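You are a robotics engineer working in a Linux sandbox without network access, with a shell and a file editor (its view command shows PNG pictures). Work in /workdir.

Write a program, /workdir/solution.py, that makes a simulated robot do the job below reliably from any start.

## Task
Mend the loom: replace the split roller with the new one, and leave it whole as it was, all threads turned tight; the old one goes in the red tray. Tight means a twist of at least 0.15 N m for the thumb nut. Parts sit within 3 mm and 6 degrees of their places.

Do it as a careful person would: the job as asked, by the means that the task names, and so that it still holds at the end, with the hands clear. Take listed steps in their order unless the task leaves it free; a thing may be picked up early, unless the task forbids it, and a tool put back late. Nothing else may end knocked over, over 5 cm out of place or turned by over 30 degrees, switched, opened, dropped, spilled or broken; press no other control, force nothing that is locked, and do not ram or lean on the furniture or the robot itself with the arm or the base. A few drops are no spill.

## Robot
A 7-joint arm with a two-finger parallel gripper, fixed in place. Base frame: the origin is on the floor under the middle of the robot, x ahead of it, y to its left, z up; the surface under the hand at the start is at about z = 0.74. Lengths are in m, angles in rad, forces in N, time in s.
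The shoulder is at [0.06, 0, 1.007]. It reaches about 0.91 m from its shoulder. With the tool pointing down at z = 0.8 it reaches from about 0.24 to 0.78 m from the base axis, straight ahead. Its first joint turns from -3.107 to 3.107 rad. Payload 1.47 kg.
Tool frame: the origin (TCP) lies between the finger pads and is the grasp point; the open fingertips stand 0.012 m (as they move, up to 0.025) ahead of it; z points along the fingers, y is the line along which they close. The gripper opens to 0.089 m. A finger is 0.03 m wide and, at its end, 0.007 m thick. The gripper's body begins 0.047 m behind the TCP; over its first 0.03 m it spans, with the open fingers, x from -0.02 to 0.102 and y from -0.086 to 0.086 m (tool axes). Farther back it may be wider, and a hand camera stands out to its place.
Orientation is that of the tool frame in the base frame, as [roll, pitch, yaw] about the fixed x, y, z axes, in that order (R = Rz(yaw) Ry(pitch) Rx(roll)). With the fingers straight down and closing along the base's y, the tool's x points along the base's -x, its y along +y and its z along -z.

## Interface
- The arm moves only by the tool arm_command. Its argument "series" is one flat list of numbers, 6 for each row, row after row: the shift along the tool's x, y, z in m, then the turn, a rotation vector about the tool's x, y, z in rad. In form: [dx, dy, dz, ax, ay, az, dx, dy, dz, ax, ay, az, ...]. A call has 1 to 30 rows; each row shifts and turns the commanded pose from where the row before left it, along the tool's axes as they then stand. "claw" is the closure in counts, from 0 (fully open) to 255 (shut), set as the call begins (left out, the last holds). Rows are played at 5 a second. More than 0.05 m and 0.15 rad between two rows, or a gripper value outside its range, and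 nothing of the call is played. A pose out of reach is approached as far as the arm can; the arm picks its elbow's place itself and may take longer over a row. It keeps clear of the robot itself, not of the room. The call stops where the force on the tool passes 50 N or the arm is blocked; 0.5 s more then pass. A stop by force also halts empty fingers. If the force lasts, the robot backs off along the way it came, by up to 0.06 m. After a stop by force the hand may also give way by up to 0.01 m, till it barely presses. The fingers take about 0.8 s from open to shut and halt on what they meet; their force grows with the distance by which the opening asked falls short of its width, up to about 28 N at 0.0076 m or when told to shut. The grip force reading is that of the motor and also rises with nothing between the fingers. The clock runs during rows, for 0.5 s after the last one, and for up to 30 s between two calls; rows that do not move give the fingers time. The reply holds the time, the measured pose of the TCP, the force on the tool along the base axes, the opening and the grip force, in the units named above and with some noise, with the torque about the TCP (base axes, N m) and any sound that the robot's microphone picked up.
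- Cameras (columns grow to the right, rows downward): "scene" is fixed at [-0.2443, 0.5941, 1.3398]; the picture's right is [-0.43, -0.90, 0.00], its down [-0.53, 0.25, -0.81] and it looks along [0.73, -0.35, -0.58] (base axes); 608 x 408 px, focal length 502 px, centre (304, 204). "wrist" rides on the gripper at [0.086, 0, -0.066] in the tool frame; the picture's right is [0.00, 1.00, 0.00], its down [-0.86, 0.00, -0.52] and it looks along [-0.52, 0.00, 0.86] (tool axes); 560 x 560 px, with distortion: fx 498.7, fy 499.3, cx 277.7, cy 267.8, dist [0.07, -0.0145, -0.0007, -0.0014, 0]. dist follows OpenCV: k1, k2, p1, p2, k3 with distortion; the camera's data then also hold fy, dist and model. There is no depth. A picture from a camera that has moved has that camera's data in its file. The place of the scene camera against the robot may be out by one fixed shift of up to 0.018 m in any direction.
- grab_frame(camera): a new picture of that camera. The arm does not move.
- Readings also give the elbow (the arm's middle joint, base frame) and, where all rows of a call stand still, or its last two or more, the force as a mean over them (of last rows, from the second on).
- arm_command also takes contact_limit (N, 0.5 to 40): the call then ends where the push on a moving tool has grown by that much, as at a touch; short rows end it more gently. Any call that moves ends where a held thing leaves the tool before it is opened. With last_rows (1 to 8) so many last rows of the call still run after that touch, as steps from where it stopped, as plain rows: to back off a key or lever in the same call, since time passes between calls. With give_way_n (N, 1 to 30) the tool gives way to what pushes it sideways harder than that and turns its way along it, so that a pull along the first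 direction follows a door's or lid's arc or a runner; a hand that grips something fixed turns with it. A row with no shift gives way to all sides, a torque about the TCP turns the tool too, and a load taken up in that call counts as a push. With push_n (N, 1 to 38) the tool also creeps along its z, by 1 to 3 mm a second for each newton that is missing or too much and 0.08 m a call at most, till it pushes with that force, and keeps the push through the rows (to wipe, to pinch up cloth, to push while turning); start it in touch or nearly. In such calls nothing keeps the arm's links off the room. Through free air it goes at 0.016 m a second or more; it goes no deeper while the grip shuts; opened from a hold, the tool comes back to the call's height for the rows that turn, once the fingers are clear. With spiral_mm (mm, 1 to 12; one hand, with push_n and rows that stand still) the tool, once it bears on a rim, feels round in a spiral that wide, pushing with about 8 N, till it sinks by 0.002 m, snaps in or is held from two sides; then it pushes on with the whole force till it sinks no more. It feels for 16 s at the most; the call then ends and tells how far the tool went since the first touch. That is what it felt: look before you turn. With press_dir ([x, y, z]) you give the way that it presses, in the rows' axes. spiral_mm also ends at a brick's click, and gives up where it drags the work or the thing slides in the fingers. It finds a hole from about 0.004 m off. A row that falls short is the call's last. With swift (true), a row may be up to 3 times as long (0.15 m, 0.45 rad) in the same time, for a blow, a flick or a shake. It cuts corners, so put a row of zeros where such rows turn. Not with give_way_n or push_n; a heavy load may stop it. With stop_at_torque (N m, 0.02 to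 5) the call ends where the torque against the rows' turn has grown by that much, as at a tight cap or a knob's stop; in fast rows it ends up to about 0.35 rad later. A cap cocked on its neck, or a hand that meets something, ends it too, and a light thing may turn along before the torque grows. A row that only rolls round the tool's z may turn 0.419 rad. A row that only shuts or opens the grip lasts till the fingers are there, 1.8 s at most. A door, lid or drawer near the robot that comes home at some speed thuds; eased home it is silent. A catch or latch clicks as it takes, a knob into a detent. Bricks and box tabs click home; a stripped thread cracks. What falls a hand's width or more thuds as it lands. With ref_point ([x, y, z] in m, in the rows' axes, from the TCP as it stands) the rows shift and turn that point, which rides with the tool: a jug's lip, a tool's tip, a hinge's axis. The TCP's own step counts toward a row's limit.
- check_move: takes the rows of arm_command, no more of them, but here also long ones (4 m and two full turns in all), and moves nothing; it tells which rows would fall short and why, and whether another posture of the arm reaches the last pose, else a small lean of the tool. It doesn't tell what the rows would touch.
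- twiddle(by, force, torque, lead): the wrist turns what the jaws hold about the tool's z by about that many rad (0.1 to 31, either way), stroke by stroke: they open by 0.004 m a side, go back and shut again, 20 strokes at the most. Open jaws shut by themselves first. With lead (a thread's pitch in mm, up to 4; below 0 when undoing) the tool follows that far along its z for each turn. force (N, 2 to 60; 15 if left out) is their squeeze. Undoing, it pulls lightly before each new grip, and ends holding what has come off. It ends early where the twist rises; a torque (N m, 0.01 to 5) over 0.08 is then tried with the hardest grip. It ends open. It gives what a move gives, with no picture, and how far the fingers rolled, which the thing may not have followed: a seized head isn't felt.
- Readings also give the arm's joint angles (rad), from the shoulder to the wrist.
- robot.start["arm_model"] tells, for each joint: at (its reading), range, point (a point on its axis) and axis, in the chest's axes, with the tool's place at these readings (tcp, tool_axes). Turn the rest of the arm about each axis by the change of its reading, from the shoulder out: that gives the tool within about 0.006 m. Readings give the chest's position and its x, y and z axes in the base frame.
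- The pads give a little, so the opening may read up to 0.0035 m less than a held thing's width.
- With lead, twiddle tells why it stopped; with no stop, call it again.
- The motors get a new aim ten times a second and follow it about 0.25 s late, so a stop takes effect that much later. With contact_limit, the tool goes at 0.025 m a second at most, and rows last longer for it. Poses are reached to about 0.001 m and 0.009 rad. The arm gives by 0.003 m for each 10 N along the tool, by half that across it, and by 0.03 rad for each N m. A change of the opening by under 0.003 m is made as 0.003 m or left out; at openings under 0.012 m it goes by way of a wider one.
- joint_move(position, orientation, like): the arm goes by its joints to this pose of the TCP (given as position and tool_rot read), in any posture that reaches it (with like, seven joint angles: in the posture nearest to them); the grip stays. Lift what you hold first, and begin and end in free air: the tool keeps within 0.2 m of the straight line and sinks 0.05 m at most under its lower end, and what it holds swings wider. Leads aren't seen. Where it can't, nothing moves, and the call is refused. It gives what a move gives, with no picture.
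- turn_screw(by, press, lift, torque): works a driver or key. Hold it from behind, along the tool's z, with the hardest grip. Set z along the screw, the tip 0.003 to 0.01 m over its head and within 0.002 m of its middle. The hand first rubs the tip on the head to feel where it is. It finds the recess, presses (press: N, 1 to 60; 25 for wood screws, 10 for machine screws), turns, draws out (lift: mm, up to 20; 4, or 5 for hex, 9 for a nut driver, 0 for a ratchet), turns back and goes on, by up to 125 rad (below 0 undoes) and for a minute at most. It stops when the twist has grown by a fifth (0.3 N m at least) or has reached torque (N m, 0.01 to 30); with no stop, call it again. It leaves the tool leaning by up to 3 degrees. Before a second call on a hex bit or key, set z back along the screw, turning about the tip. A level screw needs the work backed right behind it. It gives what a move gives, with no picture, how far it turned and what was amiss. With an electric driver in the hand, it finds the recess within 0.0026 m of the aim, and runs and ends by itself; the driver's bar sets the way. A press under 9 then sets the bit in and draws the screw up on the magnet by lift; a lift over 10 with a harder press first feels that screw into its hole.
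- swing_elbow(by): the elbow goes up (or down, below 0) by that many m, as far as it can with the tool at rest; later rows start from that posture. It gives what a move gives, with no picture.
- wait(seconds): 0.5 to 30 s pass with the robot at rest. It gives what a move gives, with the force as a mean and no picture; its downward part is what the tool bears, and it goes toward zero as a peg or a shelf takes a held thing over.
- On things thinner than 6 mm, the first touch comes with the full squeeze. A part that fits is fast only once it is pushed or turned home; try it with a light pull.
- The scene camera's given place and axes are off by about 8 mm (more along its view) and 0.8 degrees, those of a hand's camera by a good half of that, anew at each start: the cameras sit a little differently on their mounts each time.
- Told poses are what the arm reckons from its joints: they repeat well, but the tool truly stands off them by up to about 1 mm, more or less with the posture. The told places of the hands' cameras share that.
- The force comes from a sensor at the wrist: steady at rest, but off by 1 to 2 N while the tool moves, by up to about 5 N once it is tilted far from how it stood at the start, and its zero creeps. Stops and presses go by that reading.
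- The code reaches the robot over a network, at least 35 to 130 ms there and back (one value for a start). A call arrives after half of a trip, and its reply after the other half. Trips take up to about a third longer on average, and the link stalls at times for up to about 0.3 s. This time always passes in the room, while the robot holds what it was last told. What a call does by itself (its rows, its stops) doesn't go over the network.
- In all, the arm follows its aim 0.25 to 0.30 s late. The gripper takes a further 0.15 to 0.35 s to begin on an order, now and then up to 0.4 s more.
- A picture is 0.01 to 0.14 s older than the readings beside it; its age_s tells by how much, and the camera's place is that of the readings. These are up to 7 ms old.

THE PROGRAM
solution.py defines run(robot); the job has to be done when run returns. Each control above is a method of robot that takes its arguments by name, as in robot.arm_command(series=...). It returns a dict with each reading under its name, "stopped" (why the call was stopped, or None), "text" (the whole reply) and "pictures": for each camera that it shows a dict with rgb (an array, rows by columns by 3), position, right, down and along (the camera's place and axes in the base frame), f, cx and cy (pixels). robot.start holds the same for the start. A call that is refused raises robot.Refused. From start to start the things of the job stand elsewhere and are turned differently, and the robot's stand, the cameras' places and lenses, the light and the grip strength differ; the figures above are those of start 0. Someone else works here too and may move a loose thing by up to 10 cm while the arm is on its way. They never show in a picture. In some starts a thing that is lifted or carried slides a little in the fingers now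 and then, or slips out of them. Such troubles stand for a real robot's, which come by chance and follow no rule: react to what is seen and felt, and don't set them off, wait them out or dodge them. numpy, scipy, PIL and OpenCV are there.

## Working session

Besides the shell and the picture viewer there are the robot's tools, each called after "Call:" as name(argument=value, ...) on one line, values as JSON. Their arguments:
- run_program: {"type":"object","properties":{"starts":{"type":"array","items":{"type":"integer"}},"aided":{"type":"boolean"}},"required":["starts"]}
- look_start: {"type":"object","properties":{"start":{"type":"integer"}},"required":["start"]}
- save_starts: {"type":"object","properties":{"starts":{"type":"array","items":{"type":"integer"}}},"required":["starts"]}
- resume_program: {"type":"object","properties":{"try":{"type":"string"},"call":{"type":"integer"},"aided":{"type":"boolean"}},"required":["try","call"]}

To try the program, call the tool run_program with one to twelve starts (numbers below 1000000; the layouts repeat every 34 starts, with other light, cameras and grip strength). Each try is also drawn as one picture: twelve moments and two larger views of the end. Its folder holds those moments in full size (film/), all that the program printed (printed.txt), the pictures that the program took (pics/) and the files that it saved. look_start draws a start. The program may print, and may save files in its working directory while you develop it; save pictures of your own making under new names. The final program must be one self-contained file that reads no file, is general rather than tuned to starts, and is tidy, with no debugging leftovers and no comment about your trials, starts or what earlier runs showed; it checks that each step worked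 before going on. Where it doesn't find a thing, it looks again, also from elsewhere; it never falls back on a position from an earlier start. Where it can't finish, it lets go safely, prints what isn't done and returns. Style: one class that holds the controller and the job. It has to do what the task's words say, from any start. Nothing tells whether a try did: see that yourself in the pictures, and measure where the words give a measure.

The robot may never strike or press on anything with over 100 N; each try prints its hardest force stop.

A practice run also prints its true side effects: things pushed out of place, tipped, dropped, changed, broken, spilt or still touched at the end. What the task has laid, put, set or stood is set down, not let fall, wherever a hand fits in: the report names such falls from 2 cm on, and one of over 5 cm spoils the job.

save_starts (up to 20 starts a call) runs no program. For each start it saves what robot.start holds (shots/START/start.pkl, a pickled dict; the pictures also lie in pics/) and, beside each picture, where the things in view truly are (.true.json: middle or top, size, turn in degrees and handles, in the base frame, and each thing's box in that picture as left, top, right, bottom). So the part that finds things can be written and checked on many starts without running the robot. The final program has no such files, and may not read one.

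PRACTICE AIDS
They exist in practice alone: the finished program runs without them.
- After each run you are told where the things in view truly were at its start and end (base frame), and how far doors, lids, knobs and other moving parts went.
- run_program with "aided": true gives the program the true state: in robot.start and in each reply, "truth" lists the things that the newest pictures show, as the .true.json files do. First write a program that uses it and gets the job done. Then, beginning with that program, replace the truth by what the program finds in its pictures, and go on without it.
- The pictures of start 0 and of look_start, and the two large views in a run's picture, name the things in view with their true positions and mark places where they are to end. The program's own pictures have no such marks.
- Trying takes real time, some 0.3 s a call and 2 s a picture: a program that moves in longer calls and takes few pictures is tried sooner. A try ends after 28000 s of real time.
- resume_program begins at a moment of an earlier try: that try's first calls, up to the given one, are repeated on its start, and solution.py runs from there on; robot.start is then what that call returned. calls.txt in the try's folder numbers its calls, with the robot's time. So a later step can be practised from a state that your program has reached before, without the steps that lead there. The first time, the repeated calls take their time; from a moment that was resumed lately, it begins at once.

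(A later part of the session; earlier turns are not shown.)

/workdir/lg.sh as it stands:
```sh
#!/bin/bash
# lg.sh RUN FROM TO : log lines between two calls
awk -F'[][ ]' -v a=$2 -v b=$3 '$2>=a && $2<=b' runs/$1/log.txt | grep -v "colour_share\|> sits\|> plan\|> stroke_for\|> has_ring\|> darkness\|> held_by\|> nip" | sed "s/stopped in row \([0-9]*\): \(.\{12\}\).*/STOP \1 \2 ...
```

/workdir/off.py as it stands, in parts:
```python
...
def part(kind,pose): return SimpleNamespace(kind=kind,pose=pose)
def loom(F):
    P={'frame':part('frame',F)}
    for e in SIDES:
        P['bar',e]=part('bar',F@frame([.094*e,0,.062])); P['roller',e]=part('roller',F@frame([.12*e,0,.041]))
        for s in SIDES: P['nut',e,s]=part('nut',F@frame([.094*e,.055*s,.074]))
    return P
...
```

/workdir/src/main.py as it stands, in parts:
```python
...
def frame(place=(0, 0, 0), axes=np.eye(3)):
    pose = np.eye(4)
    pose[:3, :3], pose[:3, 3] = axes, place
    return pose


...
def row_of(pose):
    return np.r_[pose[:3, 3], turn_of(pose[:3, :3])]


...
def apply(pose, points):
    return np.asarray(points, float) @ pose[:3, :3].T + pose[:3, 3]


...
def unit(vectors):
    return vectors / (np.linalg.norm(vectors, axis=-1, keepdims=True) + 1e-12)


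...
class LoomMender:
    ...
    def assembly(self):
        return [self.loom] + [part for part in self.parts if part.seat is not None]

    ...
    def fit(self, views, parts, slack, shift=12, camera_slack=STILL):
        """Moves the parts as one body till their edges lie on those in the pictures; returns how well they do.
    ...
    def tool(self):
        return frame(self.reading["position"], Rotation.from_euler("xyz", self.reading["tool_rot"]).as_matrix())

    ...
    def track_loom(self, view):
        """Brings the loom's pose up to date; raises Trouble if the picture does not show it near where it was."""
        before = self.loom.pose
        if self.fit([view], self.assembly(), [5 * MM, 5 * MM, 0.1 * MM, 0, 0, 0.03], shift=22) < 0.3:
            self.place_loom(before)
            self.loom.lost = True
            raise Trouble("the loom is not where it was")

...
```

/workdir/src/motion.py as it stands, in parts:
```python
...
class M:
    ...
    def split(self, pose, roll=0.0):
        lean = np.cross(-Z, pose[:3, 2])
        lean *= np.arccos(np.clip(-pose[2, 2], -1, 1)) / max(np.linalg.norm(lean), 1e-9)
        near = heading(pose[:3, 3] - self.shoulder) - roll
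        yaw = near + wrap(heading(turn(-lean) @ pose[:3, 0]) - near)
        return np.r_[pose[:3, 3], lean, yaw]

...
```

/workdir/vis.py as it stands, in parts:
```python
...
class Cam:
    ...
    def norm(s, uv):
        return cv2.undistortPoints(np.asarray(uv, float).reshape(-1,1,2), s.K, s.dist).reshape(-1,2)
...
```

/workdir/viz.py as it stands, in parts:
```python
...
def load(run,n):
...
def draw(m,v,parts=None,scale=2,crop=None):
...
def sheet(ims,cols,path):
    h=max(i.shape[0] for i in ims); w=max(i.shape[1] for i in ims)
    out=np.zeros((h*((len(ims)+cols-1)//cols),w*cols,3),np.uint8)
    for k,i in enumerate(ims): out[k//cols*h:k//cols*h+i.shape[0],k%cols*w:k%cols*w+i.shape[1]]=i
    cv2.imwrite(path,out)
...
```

View /workdir/o.png

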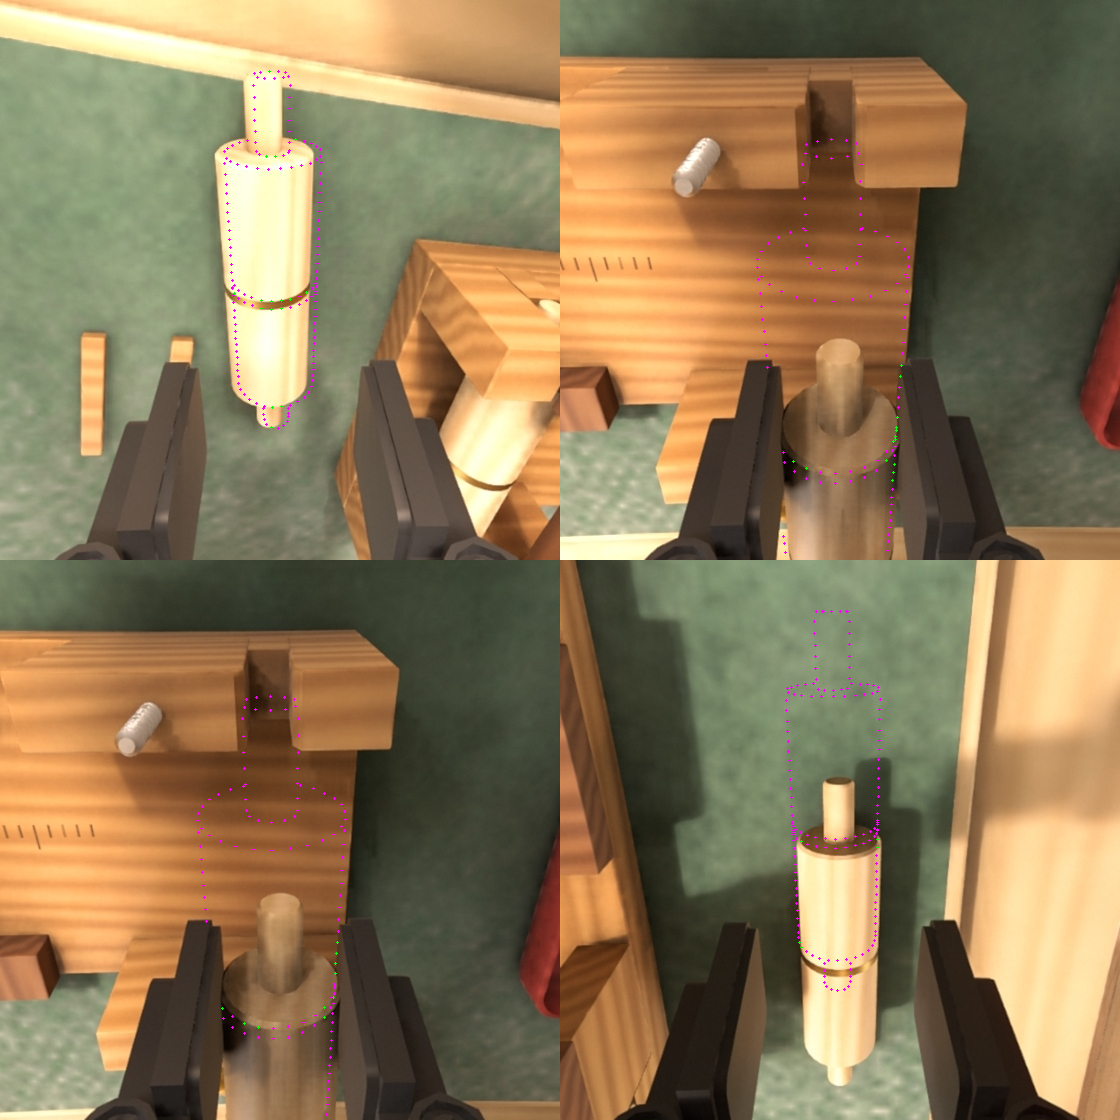

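```bash
cd /workdir && python - <<'E'
import glob,re,numpy as np
R={}
for run in sorted(glob.glob('runs/02[1-9]_*')):
    try: L=open(run+'/log.txt').read().split('\n')
    except: continue
    for a,b in zip(L,L[1:]):
        if 'in hand vs' in b:
            m=re.search(r'fit \[(\d+)\] (\w+) 1 ([\d.]+) moved \[([^\]]*)\] err \[([^\]]*)\]',a)
            if m: R.setdefault(m[2],[]).append((float(m[3]),run[5:],int(m[1]),np.array(m[4].split(),float),np.array(m[5].split(),float),b))
np.set_printoptions(suppress=True,precision=1)
for k,v in R.items():
    s=np.array([x[0] for x in v]); print(k,len(v),np.percentile(s,[0,5,25,50,100]))
    for x in sorted(v,key=lambda x:x[0])[:6]: print('   low',*x[:5])
    for x in v:
        if np.linalg.norm(x[4])>3 or np.linalg.norm(x[3][:3])>4 or abs(x[3][3])>60: print('   big',*x[:5])
E
./lg.sh 029_start31 440 520 170 | grep -v "\. [0-9] \[\|snap" | head -50
```

```text
bar 68 [0.2 0.3 0.4 0.4 0.5]
   low 0.21 021_start12 56 [-0.6  7.2 -1.3 98.9  0.   0.3] [15.  15.4 -5.2]
   low 0.22 021_start12 55 [-0.1  4.7 -6.9 27.9  0.   0.3] [10.7 10.1 -3.6]
   low 0.33 021_start12 54 [-0.1 10.3 -8.2 83.4  0.   3.7] [ 8.1  7.3 -4.4]
   low 0.34 025_start16 46 [ 0.2  0.7  0.8  4.4 -0.  -0.4] [-0.   1.1  0.2]
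   low 0.34 025_start22 46 [ 0.1  5.5 -4.9 29.3  0.  -0.5] [ 2.4  4.7 -1.1]
   low 0.34 029_start19 36 [-0.5  1.7 -1.  24.4  0.   1.8] [-0.3 -0.8 -1.4]
   big 0.33 021_start12 54 [-0.1 10.3 -8.2 83.4  0.   3.7] [ 8.1  7.3 -4.4]
   big 0.22 021_start12 55 [-0.1  4.7 -6.9 27.9  0.   0.3] [10.7 10.1 -3.6]
   big 0.21 021_start12 56 [-0.6  7.2 -1.3 98.9  0.   0.3] [15.  15.4 -5.2]
   big 0.38 021_start6 45 [-0.5  1.9 -1.4 19.   0.   1.1] [-1.2 -0.7 -3.3]
   big 0.39 021_start6 57 [-0.5  2.  -1.3 16.3 -0.   2.8] [-1.1 -1.4 -2.9]
   big 0.36 023_start6 43 [-0.3  1.7 -1.4 18.6  0.   1.5] [-0.4 -1.7 -2.9]
   big 0.4 023_start6 55 [-0.2  1.6 -1.4 18.   0.   2.3] [-1.2 -1.6 -3.1]
   big 0.44 025_start14 67 [-0.5  1.3 -4.9  1.9 -0.   2.3] [-0.7 -1.1 -0.2]
   big 0.34 025_start22 46 [ 0.1  5.5 -4.9 29.3  0.  -0.5] [ 2.4  4.7 -1.1]
roller 68 [0.1 0.3 0.6 0.6 0.7]
   low 0.15 029_start31 48 [  0.1  -0.2  -0.  -16.4  -0.   -0.2] [ 35.3 -37.   -0.8]
   low 0.28 029_start31 43 [ -0.4  -0.1  -0.5 -42.2   0.    0.7] [32.5 30.3  0.6]
   low 0.28 029_start31 44 [ -0.    1.9   0.7 -62.1  -0.    0.2] [33.8 32.  -2.2]
   low 0.29 029_start31 45 [ -0.1   2.5   1.7 -18.2   0.    0.6] [35.1 33.2 -0.2]
   low 0.29 029_start31 47 [-0.1  0.9  0.6  8.7  0.   1.1] [36.  35.3  0.3]
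   low 0.3 029_start31 46 [ 0.   1.4  0.9 -1.5 -0.  -0.1] [35.4 33.7  0.4]
   big 0.47 021_start2 39 [-0.3  1.6 -5.8 25.3 -0.   0.5] [1.7 0.1 0.1]
   big 0.41 025_start22 55 [  0.3   1.4  -6.1 -11.3  -0.    0.3] [0.6 3.4 2.8]
   big 0.28 029_start31 43 [ -0.4  -0.1  -0.5 -42.2   0.    0.7] [32.5 30.3  0.6]
   big 0.28 029_start31 44 [ -0.    1.9   0.7 -62.1  -0.    0.2] [33.8 32.  -2.2]
   big 0.29 029_start31 45 [ -0.1   2.5   1.7 -18.2   0.    0.6] [35.1 33.2 -0.2]
   big 0.3 029_start31 46 [ 0.   1.4  0.9 -1.5 -0.  -0.1] [35.4 33.7  0.4]
   big 0.29 029_start31 47 [-0.1  0.9  0.6  8.7  0.   1.1] [36.  35.3  0.3]
   big 0.15 029_start31 48 [  0.1  -0.2  -0.  -16.4  -0.   -0.2] [ 35.3 -37.   -0.8]
nut 163 [0.  0.5 0.5 0.6 0.7]
   low 0.0 023_start12 73 [0. 0. 0. 0. 0. 0.] [1.7 0.3 0.4]
   low 0.0 025_start14 26 [0. 0. 0. 0. 0. 0.] [-1.  -1.9  0.3]
   low 0.1 021_start2 68 [ -0.    0.  -16.3   0.    0.    0. ] [ 2.5 -0.4 22.5]
   low 0.16 021_start2 82 [  0.   -0.  -12.2  -0.    0.    0. ] [ 1.7 -1.2 18.6]
   low 0.17 021_start2 75 [  0.    0.  -12.1   0.    0.    0. ] [ 1.2 -1.8 18.7]
   low 0.4 021_start2 89 [ 0.1  1.3 -1.   0.  -0.   0. ] [ 1.3  0.2 -3.3]
   big 0.58 021_start12 67 [-0.3  0.   1.2  0.  -0.   0. ] [ 2.4 -0.8  1.9]
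   big 0.59 021_start12 100 [-0.2  0.   1.3  0.   0.   0. ] [ 2.5 -0.3  2.2]
   big 0.1 021_start2 68 [ -0.    0.  -16.3   0.    0.    0. ] [ 2.5 -0.4 22.5]
   big 0.17 021_start2 75 [  0.    0.  -12.1   0.    0.    0. ] [ 1.2 -1.8 18.7]
   big 0.16 021_start2 82 [  0.   -0.  -12.2  -0.    0.    0. ] [ 1.7 -1.2 18.6]
   big 0.4 021_start2 89 [ 0.1  1.3 -1.   0.  -0.   0. ] [ 1.3  0.2 -3.3]
   big 0.5 021_start30 59 [-0.3 -0.  -6.4  0.   0.   0. ] [-0.9 -0.5 -0.1]
   big 0.48 021_start6 60 [-0.2 -0.  -1.   0.  -0.  -0. ] [-2.  -1.2 -3. ]
   big 0.55 021_start6 61 [-0.3  0.  -1.2 -0.  -0.   0. ] [-0.1 -2.1 -3.1]
   big 0.63 023_start12 53 [-0.1  0.   1.   0.  -0.  -0. ] [ 2.7 -0.2  1.6]
   big 0.58 023_start12 54 [-0.2  0.   0.9  0.   0.   0. ] [-2.1  1.7  2. ]
   big 0.56 023_start12 77 [-0.2  0.   1.1  0.  -0.  -0. ] [ 2.5 -1.7  2. ]
   big 0.54 023_start12 78 [-0.2  0.   1.1  0.   0.   0. ] [-2.5  1.8  1.3]
   big 0.53 023_start22 27 [0.2 0.  0.9 0.  0.  0. ] [-1.1  2.6 -1.1]
   big 0.54 023_start6 58 [-0.2 -0.  -1.   0.   0.   0. ] [-0.2 -1.8 -2.8]
   big 0.56 023_start6 59 [-0.2  0.  -0.7 -0.   0.   0. ] [ 0.6 -1.8 -2.5]
   big 0.56 023_start6 71 [-0.2 -0.  -0.4 -0.   0.   0. ] [-1.4 -1.4 -2.4]
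   big 0.53 029_start31 75 [-0.3  0.   1.9  0.   0.   0. ] [ 2.4 -2.4  1.3]
   big 0.53 029_start31 78 [-0.2  0.   2.1  0.  -0.  -0. ] [-1.9  1.4  2.5]
[440 754s] . 1 {'claw': 255} [628.3 348.1 860.4] F [-0.52, -0.21, 0.33] T -0.01 w 0.0256 q7 -1.929 
[441 755s] . 30 {'sat': 0.12} [628.3 348.1 860.3] F [-0.7, -0.3, 0.2] T -0.06 w 0.0256 q7 -1.719 ['STOP 3 the torque g
[451 763s] = nip True
[451 763s] > let_go
[452 764s] . 1 {'claw': 149} [628.1 348.2 860.3] F [-0.52, -0.13, 0.22] T 0.0 w 0.0367 q7 -1.304 
[454 766s] fit [73] frame 8 0.46 moved [-0.1 0.2 -0. 0. 0. -3.3] err [ 1.6 -1.5 0.6]
[454 766s] fit [73] nut 1 0.7 moved [-0.9 -0.1 -0.3 -2.8 -0. 0. ] err [ 1.3 -0.6 -0.3]
[454 766s] = sits True
[454 766s] STEP 9 fasten thumb nut
[454 766s] = stroke_for (0, 4.1887902047863905)
[454 766s] > lay_aside thumb nut
[454 766s] > pick thumb nut
[454 766s] plan 0.5 [ 0. 0. 28.3 0. 0. 0. ] 0.037000000000000005 spin 0.0 cpu 0.0
[454 766s] > take thumb nut
[455 772s] . 25 {'claw': 149} [495.2 210.3 839.9] F [-0.24, -0.24, 0.14] T 0.0 w 0.0367 q7 1.227 
[456 772s] fit [74] nut 1 0.76 moved [ 0.1 0. -0. 0. 0. 0. ] err [ 0.2 -0.8 -0.1]
[458 776s] . 9 {'cl': 3.0} [495.6 210. 780. ] F [-0.4, -0.5, 0.4] T 0.0 w 0.0367 q7 1.22 
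[459 777s] . 1 {'claw': 255} [495.2 209.8 779.8] F [-0.55, -0.09, 0.21] T 0.0 w 0.0256 q7 1.211 
[460 777s] fit [75] nut 1 0.53 moved [-0.3 0. 1.9 0. 0. 0. ] err [ 2.4 -2.4 1.3]
[460 777s] in hand vs aim [-0.3 0. 1.9 0. 0. -0. ] vs first [-0.1 -1. 0.5 -2. 0. -0. ]
[461 778s] . 3 {'cl': 5} [495.1 209.8 788.8] F [-0.6, -0.1, -0.4] T 0.01 w 0.0256 q7 1.213 
[461 778s] > start_thread thumb nut
[461 778s] > insert
[462 785s] . 30 [551.1 269.3 884.9] F [-0.5, -0.1, -0.2] T 0.0 w 0.0256 q7 -1.993 
[464 786s] fit [76] nut 1 0.53 moved [-0.2 0. 2.1 0. 0. 0. ] err [-1. 0.2 1.7]
[464 786s] in hand vs aim [-0.2 0. 2.1 0. 0. -0. ] vs first [ 0. -0. 0.2 -0. -0. 0. ]
[464 786s] fit [76] frame 8 0.48 moved [-0. -0.4 -0. 0. 0. -1.1] err [ 1.4 -1.7 0.6]
[466 791s] . 20 {'cl': 3.0} [551.5 268.6 862.8] F [-0.5, -0.1, 0.8] T 0.0 w 0.0256 q7 -1.981 ['STOP 12 the force on
[467 792s] . 13 {'cl': 3.0} [551.4 268.6 862.8] F [-0.5, 0.1, 0.7] T 0.0 w 0.0256 q7 -1.981 ['STOP 4 the force on
[470 797s] . 20 {'cl': 3.0} [550.7 269.9 862.9] F [-0.4, 0.0, 0.7] T 0.0 w 0.0256 q7 -1.979 ['STOP 12 the force on
[471 798s] . 13 {'cl': 3.0} [550.7 269.8 862.9] F [-0.5, -0.1, 0.7] T 0.0 w 0.0256 q7 -1.979 ['STOP 4 the force on
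[474 803s] . 20 {'cl': 3.0} [552.1 268.1 862.8] F [-0.6, -0.2, 0.6] T 0.0 w 0.0256 q7 -1.983 ['STOP 11 the force on
[475 804s] . 13 {'cl': 3.0} [552.1 268.1 862.8] F [-0.4, -0.1, 0.7] T 0.0 w 0.0256 q7 -1.983 ['STOP 4 the force on
[478 809s] . 20 {'cl': 3.0} [552.1 270.3 862.7] F [-0.5, -0.1, 0.8] T 0.0 w 0.0256 q7 -1.977 ['STOP 12 the force on
[479 810s] . 13 {'cl': 3.0} [552.1 270.3 862.7] F [-0.5, 0.0, 0.7] T 0.0 w 0.0256 q7 -1.974 ['STOP 4 the force on
[482 814s] . 21 {'cl': 3.0} [551.2 268.1 862.7] F [-0.6, 0.0, 0.5] T 0.0 w 0.0256 q7 -1.977 ['STOP 10 the force on
[483 816s] . 13 {'cl': 3.0} [551.3 268.1 862.7] F [-0.6, -0.1, 0.8] T 0.0 w 0.0256 q7 -1.977 ['STOP 5 the force on
[486 818s] fit [77] nut 1 0.53 moved [-0.2 0. 2.1 0. 0. 0. ] err [-1.2 1. 2.4]
[486 818s] in hand vs aim [-0.2 0. 2.1 0. -0. 0. ] vs first [ 0. -0. 0.2 -0. -0. 0. ]
[486 818s] fit [77] frame 8 0.48 moved [-0. 0.1 -0. 0. 0. 0.5] err [ 1.4 -1.7 0.6]
[488 823s] . 21 {'cl': 3.0} [551.8 269.5 862.7] F [-0.5, -0.2, 0.7] T 0.01 w 0.0256 q7 -1.974 ['STOP 12 the force on
[489 824s] . 13 {'cl': 3.0} [551.8 269.5 862.7] F [-0.4, -0.2, 0.9] T 0.01 w 0.0256 q7 -1.974 ['STOP 4 the force on
[492 828s] . 21 {'cl': 3.0} [551.4 270.5 862.9] F [-0.5, 0.0, 0.6] T -0.01 w 0.0256 q7 -1.965 ['STOP 10 the force on
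[493 830s] . 13 {'cl': 3.0} [551.5 270.5 862.9] F [-0.4, -0.1, 0.8] T -0.01 w 0.0256 q7 -1.965 ['STOP 4 the force on
[496 834s] . 20 {'cl': 3.0} [552.6 267.6 862.8] F [-0.4, -0.2, 0.8] T 0.0 w 0.0256 q7 -1.977 ['STOP 12 the force on
[497 836s] . 13 {'cl': 3.0} [552.5 267.6 862.8] F [-0.4, -0.2, 0.8] T 0.0 w 0.0256 q7 -1.977 ['STOP 5 the force on
[500 840s] . 21 {'cl': 3.0} [553.5 269.3 862.7] F [-0.7, -0.3, 0.6] T 0.01 w 0.0256 q7 -1.974 ['STOP 10 the force on
[501 842s] . 13 {'cl': 3.0} [553.5 269.4 862.7] F [-0.9, -0.3, 0.9] T 0.01 w 0.0256 q7 -1.974 ['STOP 4 the force on
[504 846s] . 20 {'cl': 3.0} [550.2 268.6 862.9] F [-0.6, -0.2, 0.7] T -0.01 w 0.0256 q7 -1.972 ['STOP 12 the force on
[505 848s] . 13 {'cl': 3.0} [550.2 268.6 862.9] F [-0.6, -0.2, 0.8] T -0.01 w 0.0256 q7 -1.972 ['STOP 4 the force on
```

```bash
cd /workdir && ./lg.sh 029_start31 505 520 170 | grep -v "\. [0-9] \[\|snap" | head -12; python - <<'E'
from viz import *
ims=[]
for run,n in (('029_start31',76),('029_start31',74)):
    m,v=load(run,n)
    if n==76: m.track_loom(v); parts=m.assembly()
    else: parts=[p for p in m.parts if p.kind=='nut' and p.seat is None]
    ims.append(draw(m,v,parts,scale=2))
sheet(ims,2,'o.png')
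E
```

```text
[505 848s] . 13 {'cl': 3.0} [550.2 268.6 862.9] F [-0.6, -0.2, 0.8] T -0.01 w 0.0256 q7 -1.972 ['STOP 4 the force on
[508 850s] fit [78] nut 1 0.53 moved [-0.2 0. 2.1 0. -0. -0. ] err [-1.9 1.4 2.5]
[508 850s] in hand vs aim [-0.2 0. 2.1 0. -0. -0. ] vs first [ 0.1 -0. 0.2 0. -0. 0. ]
[508 850s] fit [78] frame 8 0.49 moved [-0.3 0.1 -0. 0. 0. 1.5] err [ 1.2 -1.4 0.6]
[510 854s] . 21 {'cl': 3.0} [551.9 269.4 863. ] F [-0.2, -0.3, 0.6] T 0.02 w 0.0256 q7 -1.972 ['STOP 12 the force on
[511 856s] . 13 {'cl': 3.0} [551.8 269.4 863. ] F [-0.5, -0.2, 0.9] T 0.02 w 0.0256 q7 -1.972 ['STOP 4 the force on
[514 861s] . 20 {'cl': 3.0} [549.6 270.7 860. ] F [-0.3, 0.6, 0.3] T 0.0 w 0.0252 q7 -1.958 ['STOP 13 the force on
[515 862s] . 9 {'cl': 3.0} [549.6 270.7 860. ] F [-0.2, 0.2, 0.7] T 0.03 w 0.0252 q7 -1.958 ['STOP 5 the force on
[516 865s] . 11 {'sat': 0.15} [549.6 268.7 859.2] F [0.5, -2.8, 0.3] T 0.01 w 0.0252 q7 2.011 
[517 866s] . 9 {'cl': 3.0} [549.4 268.8 859.2] F [-1.5, -3.2, 0.5] T 0.02 w 0.0252 q7 2.005 ['STOP 5 the force on
[518 867s] = held_by_thread True
[519 869s] . 1 {'claw': 149} [549.9 270.5 859. ] F [-0.9, -1.26, 0.25] T 0.0 w 0.0367 q7 2.005 
```

View /workdir/o.png

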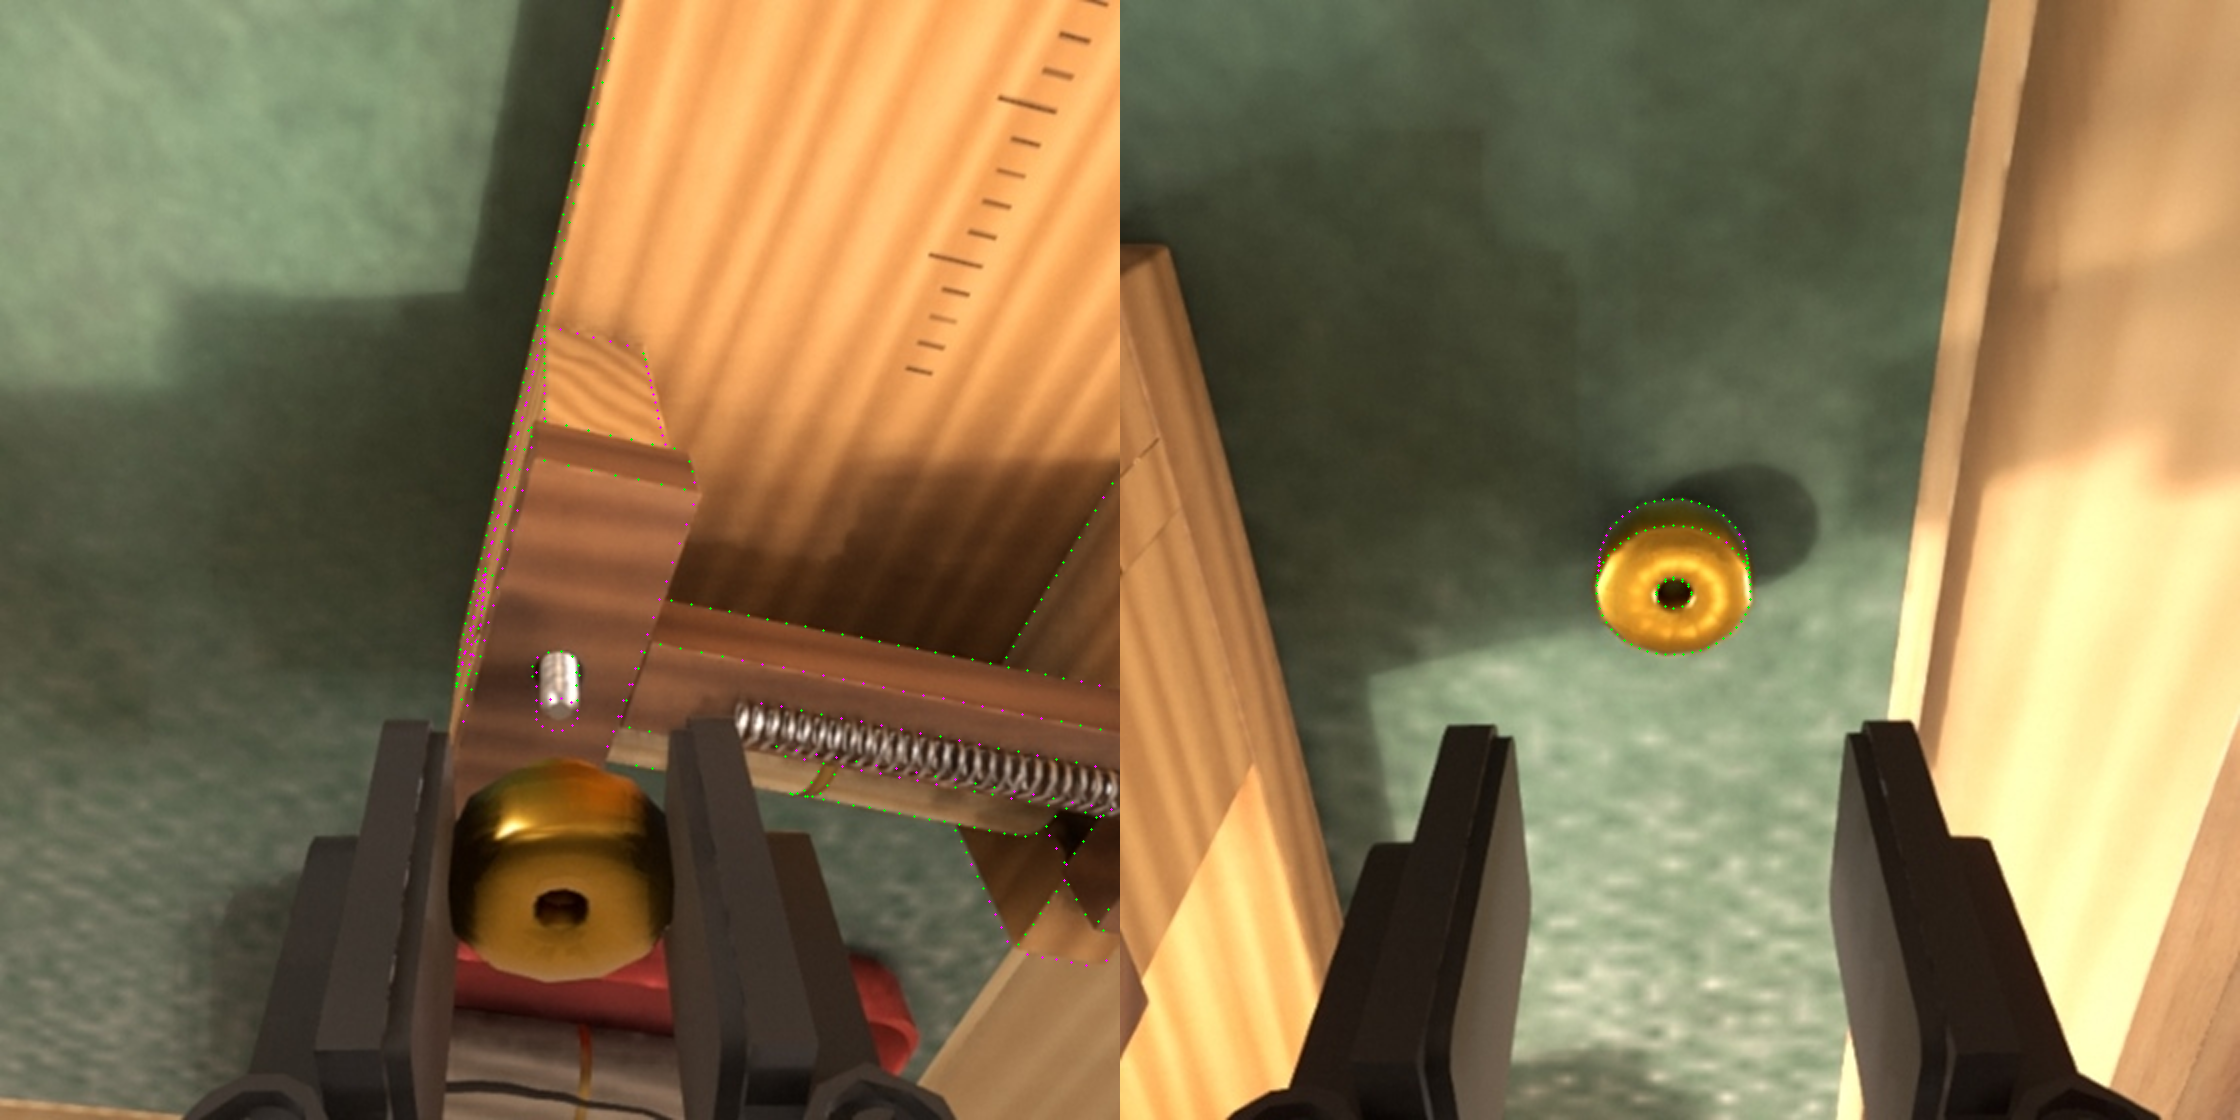

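```bash
cd /workdir && cat > t11.py <<'E'
import glob,re,sys,numpy as np
from viz import *
np.set_printoptions(suppress=True,precision=1)
rows=[]
for run in sorted(sum([glob.glob('runs/'+a) for a in sys.argv[1:]],[])):
    L=open(run+'/log.txt').read().split('\n')
    for i,l in enumerate(L):
        if '> start_thread' not in l: continue
        P=lambda s:np.array(re.search(r'\[([-\d. ]+)\] F',s)[1].split(),float)
        F=lambda s:np.array(eval(re.search(r'F (\[[^\]]*\])',s)[1]))
        j=next((k for k in range(i,len(L)) if "stop_at_torque': 0.15" in L[k] or ' ! ' in L[k]),None)
        if j is None or ' ! ' in L[j]: continue
        snap=[int(x.split()[-1]) for x in L[i:j] if ' snap ' in x][-1]
        res=np.array(re.search(r'aim \[([^\]]*)\]',[x for x in L[i:j] if 'in hand vs' in x][-1])[1].split(),float)
        m,v=load(run[5:],snap); m.track_loom(v)
        nut=m.held; stud=M.apply(m.loom.pose,nut.home[:3,3])*1000
        u=M.unit(v.tool[:2,0]); w=np.array([-u[1],u[0]])
        pitch=np.degrees(np.arccos(-v.tool[2,2]))
        aim=stud[:2]-(v.tool[:3,:3]@m.in_hand[:3,3])[:2]*1000
        last=L[j-1]; T1=P(last)[:2]+F(last)[:2]*0.15
        zs=[P(x)[2] for x in L[i:j] if 'contact_limit' in x]
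        zexp=stud[2]+6-(v.tool[:3,:3]@m.in_hand[:3,3])[2]*1000
        n=sum('contact_limit' in x for x in L[i:j])
        rows.append((res[2],(T1-aim)@u))
        print(run[5:],snap,'pitch %2.0f'%pitch,'n %2d'%n,'res %5.1f'%res[2],'off',np.array([(T1-aim)@u,(T1-aim)@w]),'z-exp %5.1f'%(zs[-1]-zexp),'cam',M.row_of(m.camera_error)*1000)
print(np.corrcoef(np.array(rows).T)[0,1],np.std(rows,axis=0),np.mean(rows,axis=0))
E
python t11.py '023_*' '025_*' '029_*'
```

```text
023_start11 52 pitch  0 n  2 res  -0.3 off [-0.9  0.1] z-exp  -0.2 cam [ 4.8  0.9 -7.4 -5.7 -8.1 -7. ]
023_start11 65 pitch  0 n  2 res  -0.7 off [-0.5  1.2] z-exp  -0.2 cam [ 4.8  0.9 -7.4 -5.7 -8.1 -7. ]
023_start12 54 pitch  1 n  5 res   0.9 off [ 1.4 -0.7] z-exp   0.4 cam [ 1.8 -1.7 -4.6  4.5 -9.8  1. ]
023_start12 78 pitch  0 n  2 res   1.1 off [ 0.3 -0.1] z-exp   0.1 cam [ 1.8 -1.7 -4.6  4.5 -9.8  1. ]
023_start2 64 pitch  0 n  2 res   1.2 off [ 0.5 -0.3] z-exp  -0.5 cam [ 5.  -2.5 -2.6 -0.9  4.4  2.4]
023_start2 77 pitch  0 n  4 res   1.9 off [ 1.3 -0.5] z-exp  -0.4 cam [ 5.  -2.5 -2.6 -0.9  4.4  2.4]
023_start25 71 pitch  0 n  2 res  -0.5 off [-0.8 -0.4] z-exp  -0.1 cam [ 2.   2.9  1.9 -8.9 -0.5 -9.4]
023_start25 84 pitch  0 n  2 res   0.4 off [0.4 0.6] z-exp  -0.4 cam [ 2.   2.9  1.9 -8.9 -0.5 -9.4]
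023_start26 52 pitch  0 n  3 res   1.0 off [-0.1 -0.1] z-exp  -0.3 cam [-3.7 -0.5  5.6 -9.8  2.5 -3.3]
023_start26 65 pitch  0 n  2 res   1.1 off [-0.3  0.2] z-exp  -0.4 cam [-3.7 -0.5  5.6 -9.8  2.5 -3.3]
023_start6 59 pitch  0 n  2 res  -0.7 off [-0.6  0.7] z-exp  -0.5 cam [ 3.4 -2.8  4.1  3.8  2.1  4.1]
023_start6 72 pitch  0 n  2 res  -0.2 off [-0.2  0.1] z-exp  -0.4 cam [ 3.4 -2.8  4.1  3.8  2.1  4.1]
023_start7 54 pitch  0 n  2 res  -0.2 off [-0.5 -0.2] z-exp  -0.1 cam [-0.4  3.4 10.5  3.9 -0.5  2. ]
023_start7 73 pitch  0 n  6 res  -1.1 off [-1.2  0.5] z-exp   0.2 cam [-0.4  3.4 10.5  3.9 -0.5  2. ]
025_start14 71 pitch  0 n  2 res  -0.5 off [-0.3 -0.1] z-exp  -0.2 cam [-3.5 -5.2 -5.2 -3.6 11.2  0.8]
025_start14 84 pitch  0 n  2 res  -0.7 off [0.1 0. ] z-exp  -0.0 cam [-3.5 -5.2 -5.2 -3.6 11.2  0.8]
025_start15 53 pitch  0 n  5 res   1.3 off [ 0.6 -0.1] z-exp   0.1 cam [-2.  -0.8 12.5 -3.7  4.1 -5.8]
025_start15 66 pitch  0 n  2 res   0.5 off [0.2 0.7] z-exp   0.0 cam [-2.  -0.8 12.5 -3.7  4.1 -5.8]
025_start16 62 pitch  0 n  2 res  -0.4 off [-0.7  0.1] z-exp   0.1 cam [-0.3 -1.1 11.  -1.   8.3  8.9]
025_start16 82 pitch  0 n  2 res  -0.4 off [-0.   0.6] z-exp  -0.4 cam [-0.3 -1.1 11.  -1.   8.3  8.9]
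025_start22 62 pitch  6 n  2 res  -0.0 off [-0.7 -0.4] z-exp   0.1 cam [ 1.9 -1.3  4.8 -3.2  1.3  6.1]
025_start22 82 pitch  0 n  2 res  -0.7 off [-1.1  0.8] z-exp  -0.2 cam [ 1.9 -1.3  4.8 -3.2  1.3  6.1]
025_start3 50 pitch  0 n  2 res  -0.0 off [ 0.5 -0.2] z-exp  -0.1 cam [-6.8 -2.   0.  -3.7 -2.   6.6]
025_start3 63 pitch  0 n  4 res   0.5 off [-0.5  0.1] z-exp  -0.1 cam [-6.8 -2.   0.  -3.7 -2.   6.6]
025_start4 56 pitch  0 n  4 res   1.4 off [ 2.5 -0.2] z-exp  -0.1 cam [-0.3  0.7  0.3 -0.8  2.2  5.4]
025_start4 70 pitch  0 n 21 res   1.8 off [2.3 0.4] z-exp  -0.3 cam [-0.3  0.7  0.3 -0.8  2.2  5.4]
025_start5 52 pitch  0 n  2 res  -0.7 off [-0.2  0.1] z-exp  -0.1 cam [ 4.   2.3 -4.6 -0.5  7.1  2.6]
025_start5 65 pitch  0 n  2 res  -0.5 off [-0.2  0.1] z-exp   0.2 cam [ 4.   2.3 -4.6 -0.5  7.1  2.6]
029_start19 52 pitch  0 n  2 res  -0.9 off [-0.3 -0.2] z-exp  -0.1 cam [ 3.7 -2.9  5.4 -3.9  2.1 -4.8]
029_start19 65 pitch  0 n  2 res   0.1 off [ 0.3 -0.7] z-exp   0.1 cam [ 3.7 -2.9  5.4 -3.9  2.1 -4.8]
029_start20 50 pitch  0 n  2 res   0.3 off [ 0.2 -0.2] z-exp  -0.0 cam [ 5.6 -1.5  1.1 -0.6 -1.5 -6.3]
029_start20 63 pitch  0 n  3 res   0.9 off [ 0.3 -0.3] z-exp   0.0 cam [ 5.6 -1.5  1.1 -0.6 -1.5 -6.3]
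029_start21 52 pitch  0 n  4 res   1.0 off [1.2 0. ] z-exp  -0.4 cam [ 3.2 -1.7  5.8 -0.   7.8  2.5]
029_start21 65 pitch  0 n  2 res  -0.0 off [ 0.1 -0.4] z-exp  -0.2 cam [ 3.2 -1.7  5.8 -0.   7.8  2.5]
029_start24 52 pitch  0 n  2 res  -1.2 off [-1.3  0.3] z-exp   0.2 cam [-5.5 -2.5  0.7  1.3  3.   4.7]
029_start24 65 pitch  0 n  3 res  -0.7 off [-0.2  0.3] z-exp  -0.4 cam [-5.5 -2.5  0.7  1.3  3.   4.7]
029_start27 52 pitch  0 n  4 res   1.6 off [1.4 0.2] z-exp  -0.2 cam [ 1.9  1.5 -2.5  7.2  1.4 -4. ]
029_start27 65 pitch  0 n  4 res   1.5 off [ 1.1 -0.3] z-exp   1.4 cam [ 1.9  1.5 -2.5  7.2  1.4 -4. ]
029_start27 71 pitch  0 n  2 res   0.6 off [ 0.3 -0.1] z-exp  -0.6 cam [ 1.9  1.5 -2.5  7.2  1.4 -4. ]
029_start28 52 pitch  0 n  2 res   0.2 off [0.1 0. ] z-exp  -0.4 cam [-3.9 -0.2 -2.9 -2.3  9.6  4.4]
029_start28 65 pitch  0 n  2 res   0.9 off [ 0.2 -0.1] z-exp  -0.2 cam [-3.9 -0.2 -2.9 -2.3  9.6  4.4]
029_start31 63 pitch  0 n  4 res   1.6 off [1.5 0. ] z-exp  -0.3 cam [-0.7 -4.5  2.6  8.5  5.7  8.8]
029_start31 78 pitch  0 n 24 res   2.1 off [ 2.4 -0.2] z-exp  -0.0 cam [-0.7 -4.5  2.6  8.5  5.7  8.8]
029_start32 51 pitch  0 n  2 res  -0.4 off [-0.2  0.3] z-exp  -0.3 cam [-2.8 -4.3  2.2  5.1 -3.3 -8.6]
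029_start32 64 pitch  0 n  2 res  -0.3 off [-0.3  0.2] z-exp  -0.2 cam [-2.8 -4.3  2.2  5.1 -3.3 -8.6]
029_start33 52 pitch  0 n  2 res   0.1 off [-0.3  0. ] z-exp   0.1 cam [ 3.   1.9  6.   3.  -0.6 -2.7]
029_start33 65 pitch  0 n  6 res  -1.1 off [-1.4  0. ] z-exp  -0.5 cam [ 3.   1.9  6.   3.  -0.6 -2.7]
0.8432308615490716 [0.9 0.9] [0.3 0.1]
```

```bash
cd /workdir && cat > t12.py <<'E'
import glob,re,sys,numpy as np
from viz import *
np.set_printoptions(suppress=True,precision=2)
out=[]
for run in sorted(sum([glob.glob('runs/'+a) for a in sys.argv[1:]],[])):
    L=open(run+'/log.txt').read().split('\n')
    for a,b in zip(L,L[1:]):
        if 'in hand vs' not in b: continue
        g=re.search(r'fit \[(\d+)\] (\w+) 1 ([\d.]+)',a)
        if g[2]=='nut': continue
        m,v=load(run[5:],int(g[1])); part=m.held; S=[];E=[]
        T=[np.array(t['centre']) for t in v.truth if t['name'].split()[-1]==part.kind and 'centre' in t]
        for slide in range(-48,49,12):
            part.pose=v.tool@m.in_hand@M.frame(slide*M.MM*M.Y)
            S.append(m.fit([v],[part],[.0005,.005,.005,.2,0,.005],40))
            c=M.apply(part.pose,(.009 if part.kind=='bar' else 0)*M.Z); E.append(min(np.linalg.norm(t-c) for t in T)*1000)
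        S,E=np.array(S),np.array(E); good=E<max(4,E.min()+2)
        out.append((S[good].max()-S[~good].max(),run[5:],g[1],part.kind,S,E.round(),))
out.sort(key=lambda o:o[0])
for o in out[:10]: print(round(o[0],2),*o[1:])
print('--- slid')
for o in out:
    if o[5][4]>4: print(round(o[0],2),*o[1:])
E
python t12.py '021_*' '023_*' > a.txt & python t12.py '025_*' '029_*' > b.txt; wait; cat a.txt b.txt
```

```text
-0.01 021_start12 54 bar [0.28 0.22 0.25 0.25 0.33 0.35 0.33 0.36 0.27] [49. 32. 25. 19. 12. 12. 26. 34. 55.]
0.01 023_start6 43 bar [0.23 0.26 0.29 0.23 0.35 0.31 0.27 0.33 0.21] [48. 44. 30. 20.  3.  5. 29. 28. 48.]
0.02 023_start2 51 bar [0.2  0.2  0.21 0.27 0.34 0.31 0.32 0.23 0.23] [50. 44. 28. 14.  3.  7. 27. 36. 52.]
0.02 023_start2 50 bar [0.27 0.29 0.28 0.29 0.4  0.34 0.31 0.37 0.3 ] [54. 35. 27. 14.  2. 10. 24. 31. 42.]
0.03 023_start2 49 bar [0.19 0.2  0.28 0.29 0.4  0.37 0.32 0.37 0.31] [50. 40. 26. 14.  2.  9. 24. 31. 42.]
0.03 023_start7 38 bar [0.28 0.15 0.15 0.24 0.39 0.24 0.35 0.24 0.19] [51. 38. 27. 15.  1. 12. 26. 36. 55.]
0.04 021_start9 46 bar [0.27 0.18 0.26 0.26 0.38 0.34 0.29 0.25 0.26] [61. 47. 32. 15.  2.  7. 22. 40. 47.]
0.04 023_start6 55 bar [0.26 0.25 0.28 0.24 0.4  0.33 0.29 0.36 0.26] [55. 31. 31. 18.  4.  8. 22. 30. 41.]
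0.05 021_start6 57 bar [0.26 0.2  0.25 0.19 0.38 0.29 0.28 0.33 0.29] [49. 42. 31. 19.  3.  8. 23. 31. 41.]
0.06 021_start29 49 bar [0.23 0.23 0.27 0.22 0.42 0.36 0.24 0.33 0.19] [48. 34. 30. 17.  2.  8. 25. 32. 48.]
--- slid
-0.01 021_start12 54 bar [0.28 0.22 0.25 0.25 0.33 0.35 0.33 0.36 0.27] [49. 32. 25. 19. 12. 12. 26. 34. 55.]
0.06 021_start12 56 bar [0.24 0.22 0.26 0.33 0.21 0.24 0.27 0.26 0.22] [30. 26.  9.  3. 22. 28. 43. 48. 66.]
0.1 021_start12 55 bar [0.25 0.22 0.25 0.38 0.22 0.27 0.28 0.26 0.22] [31. 27. 23.  3. 15. 27. 37. 48. 63.]
-0.03 025_start22 46 bar [0.26 0.27 0.29 0.18 0.33 0.24 0.36 0.24 0.22] [49. 37. 26. 23.  5. 11. 29. 40. 54.]
0.0 029_start33 36 bar [0.24 0.21 0.27 0.26 0.4  0.4  0.33 0.25 0.21] [53. 41. 21. 17.  1.  6. 29. 39. 52.]
0.0 025_start16 46 bar [0.29 0.25 0.19 0.25 0.33 0.33 0.31 0.22 0.22] [53. 41. 26. 13.  1.  6. 29. 40. 50.]
0.01 029_start19 36 bar [0.21 0.18 0.26 0.23 0.35 0.31 0.32 0.34 0.23] [53. 35. 28. 14.  1.  5. 29. 28. 50.]
0.01 029_start20 34 bar [0.14 0.17 0.15 0.24 0.35 0.34 0.28 0.32 0.22] [52. 45. 33. 15.  2.  5. 29. 28. 50.]
0.04 029_start28 36 bar [0.27 0.22 0.21 0.26 0.41 0.37 0.27 0.18 0.22] [53. 43. 33. 13.  1.  5. 22. 38. 49.]
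0.05 029_start21 48 bar [0.31 0.31 0.29 0.25 0.43 0.35 0.33 0.39 0.28] [56. 30. 27. 13.  2.  9. 24. 31. 51.]
0.05 029_start20 46 bar [0.33 0.25 0.3  0.24 0.42 0.32 0.28 0.37 0.25] [54. 33. 28. 15.  2.  9. 24. 33. 43.]
0.06 029_start32 35 bar [0.26 0.21 0.25 0.23 0.37 0.32 0.29 0.3  0.2 ] [51. 41. 27. 14.  2.  7. 22. 31. 49.]
0.06 029_start19 48 bar [0.19 0.25 0.28 0.24 0.43 0.33 0.31 0.37 0.28] [49. 39. 30. 15.  2.  8. 23. 31. 49.]
--- slid
-0.03 025_start22 46 bar [0.26 0.27 0.29 0.18 0.33 0.24 0.36 0.24 0.22] [49. 37. 26. 23.  5. 11. 29. 40. 54.]
0.11 029_start31 48 roller [0.42 0.31 0.15 0.14 0.14 0.08 0.07 0.06 0.08] [  3.  13.  28.  35.  51.  62.  74.  82. 103.]
0.15 029_start31 46 roller [0.46 0.3  0.16 0.15 0.29 0.31 0.3  0.25 0.19] [  1.   5.  21.  33.  49.  52.  72.  89. 103.]
0.15 029_start31 44 roller [0.43 0.44 0.21 0.14 0.25 0.24 0.19 0.28 0.25] [ 1.  2. 17. 28. 46. 53. 74. 75. 89.]
0.17 029_start31 47 roller [0.47 0.29 0.16 0.17 0.29 0.22 0.3  0.25 0.21] [  1.   9.  23.  37.  50.  61.  73.  90. 102.]
0.17 029_start31 45 roller [0.46 0.46 0.16 0.15 0.29 0.29 0.21 0.16 0.25] [ 1.  2. 21. 31. 48. 52. 72. 79. 90.]
0.19 029_start31 43 roller [0.46 0.46 0.23 0.15 0.27 0.25 0.18 0.23 0.24] [ 3.  3. 17. 29. 45. 56. 67. 76. 87.]
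```

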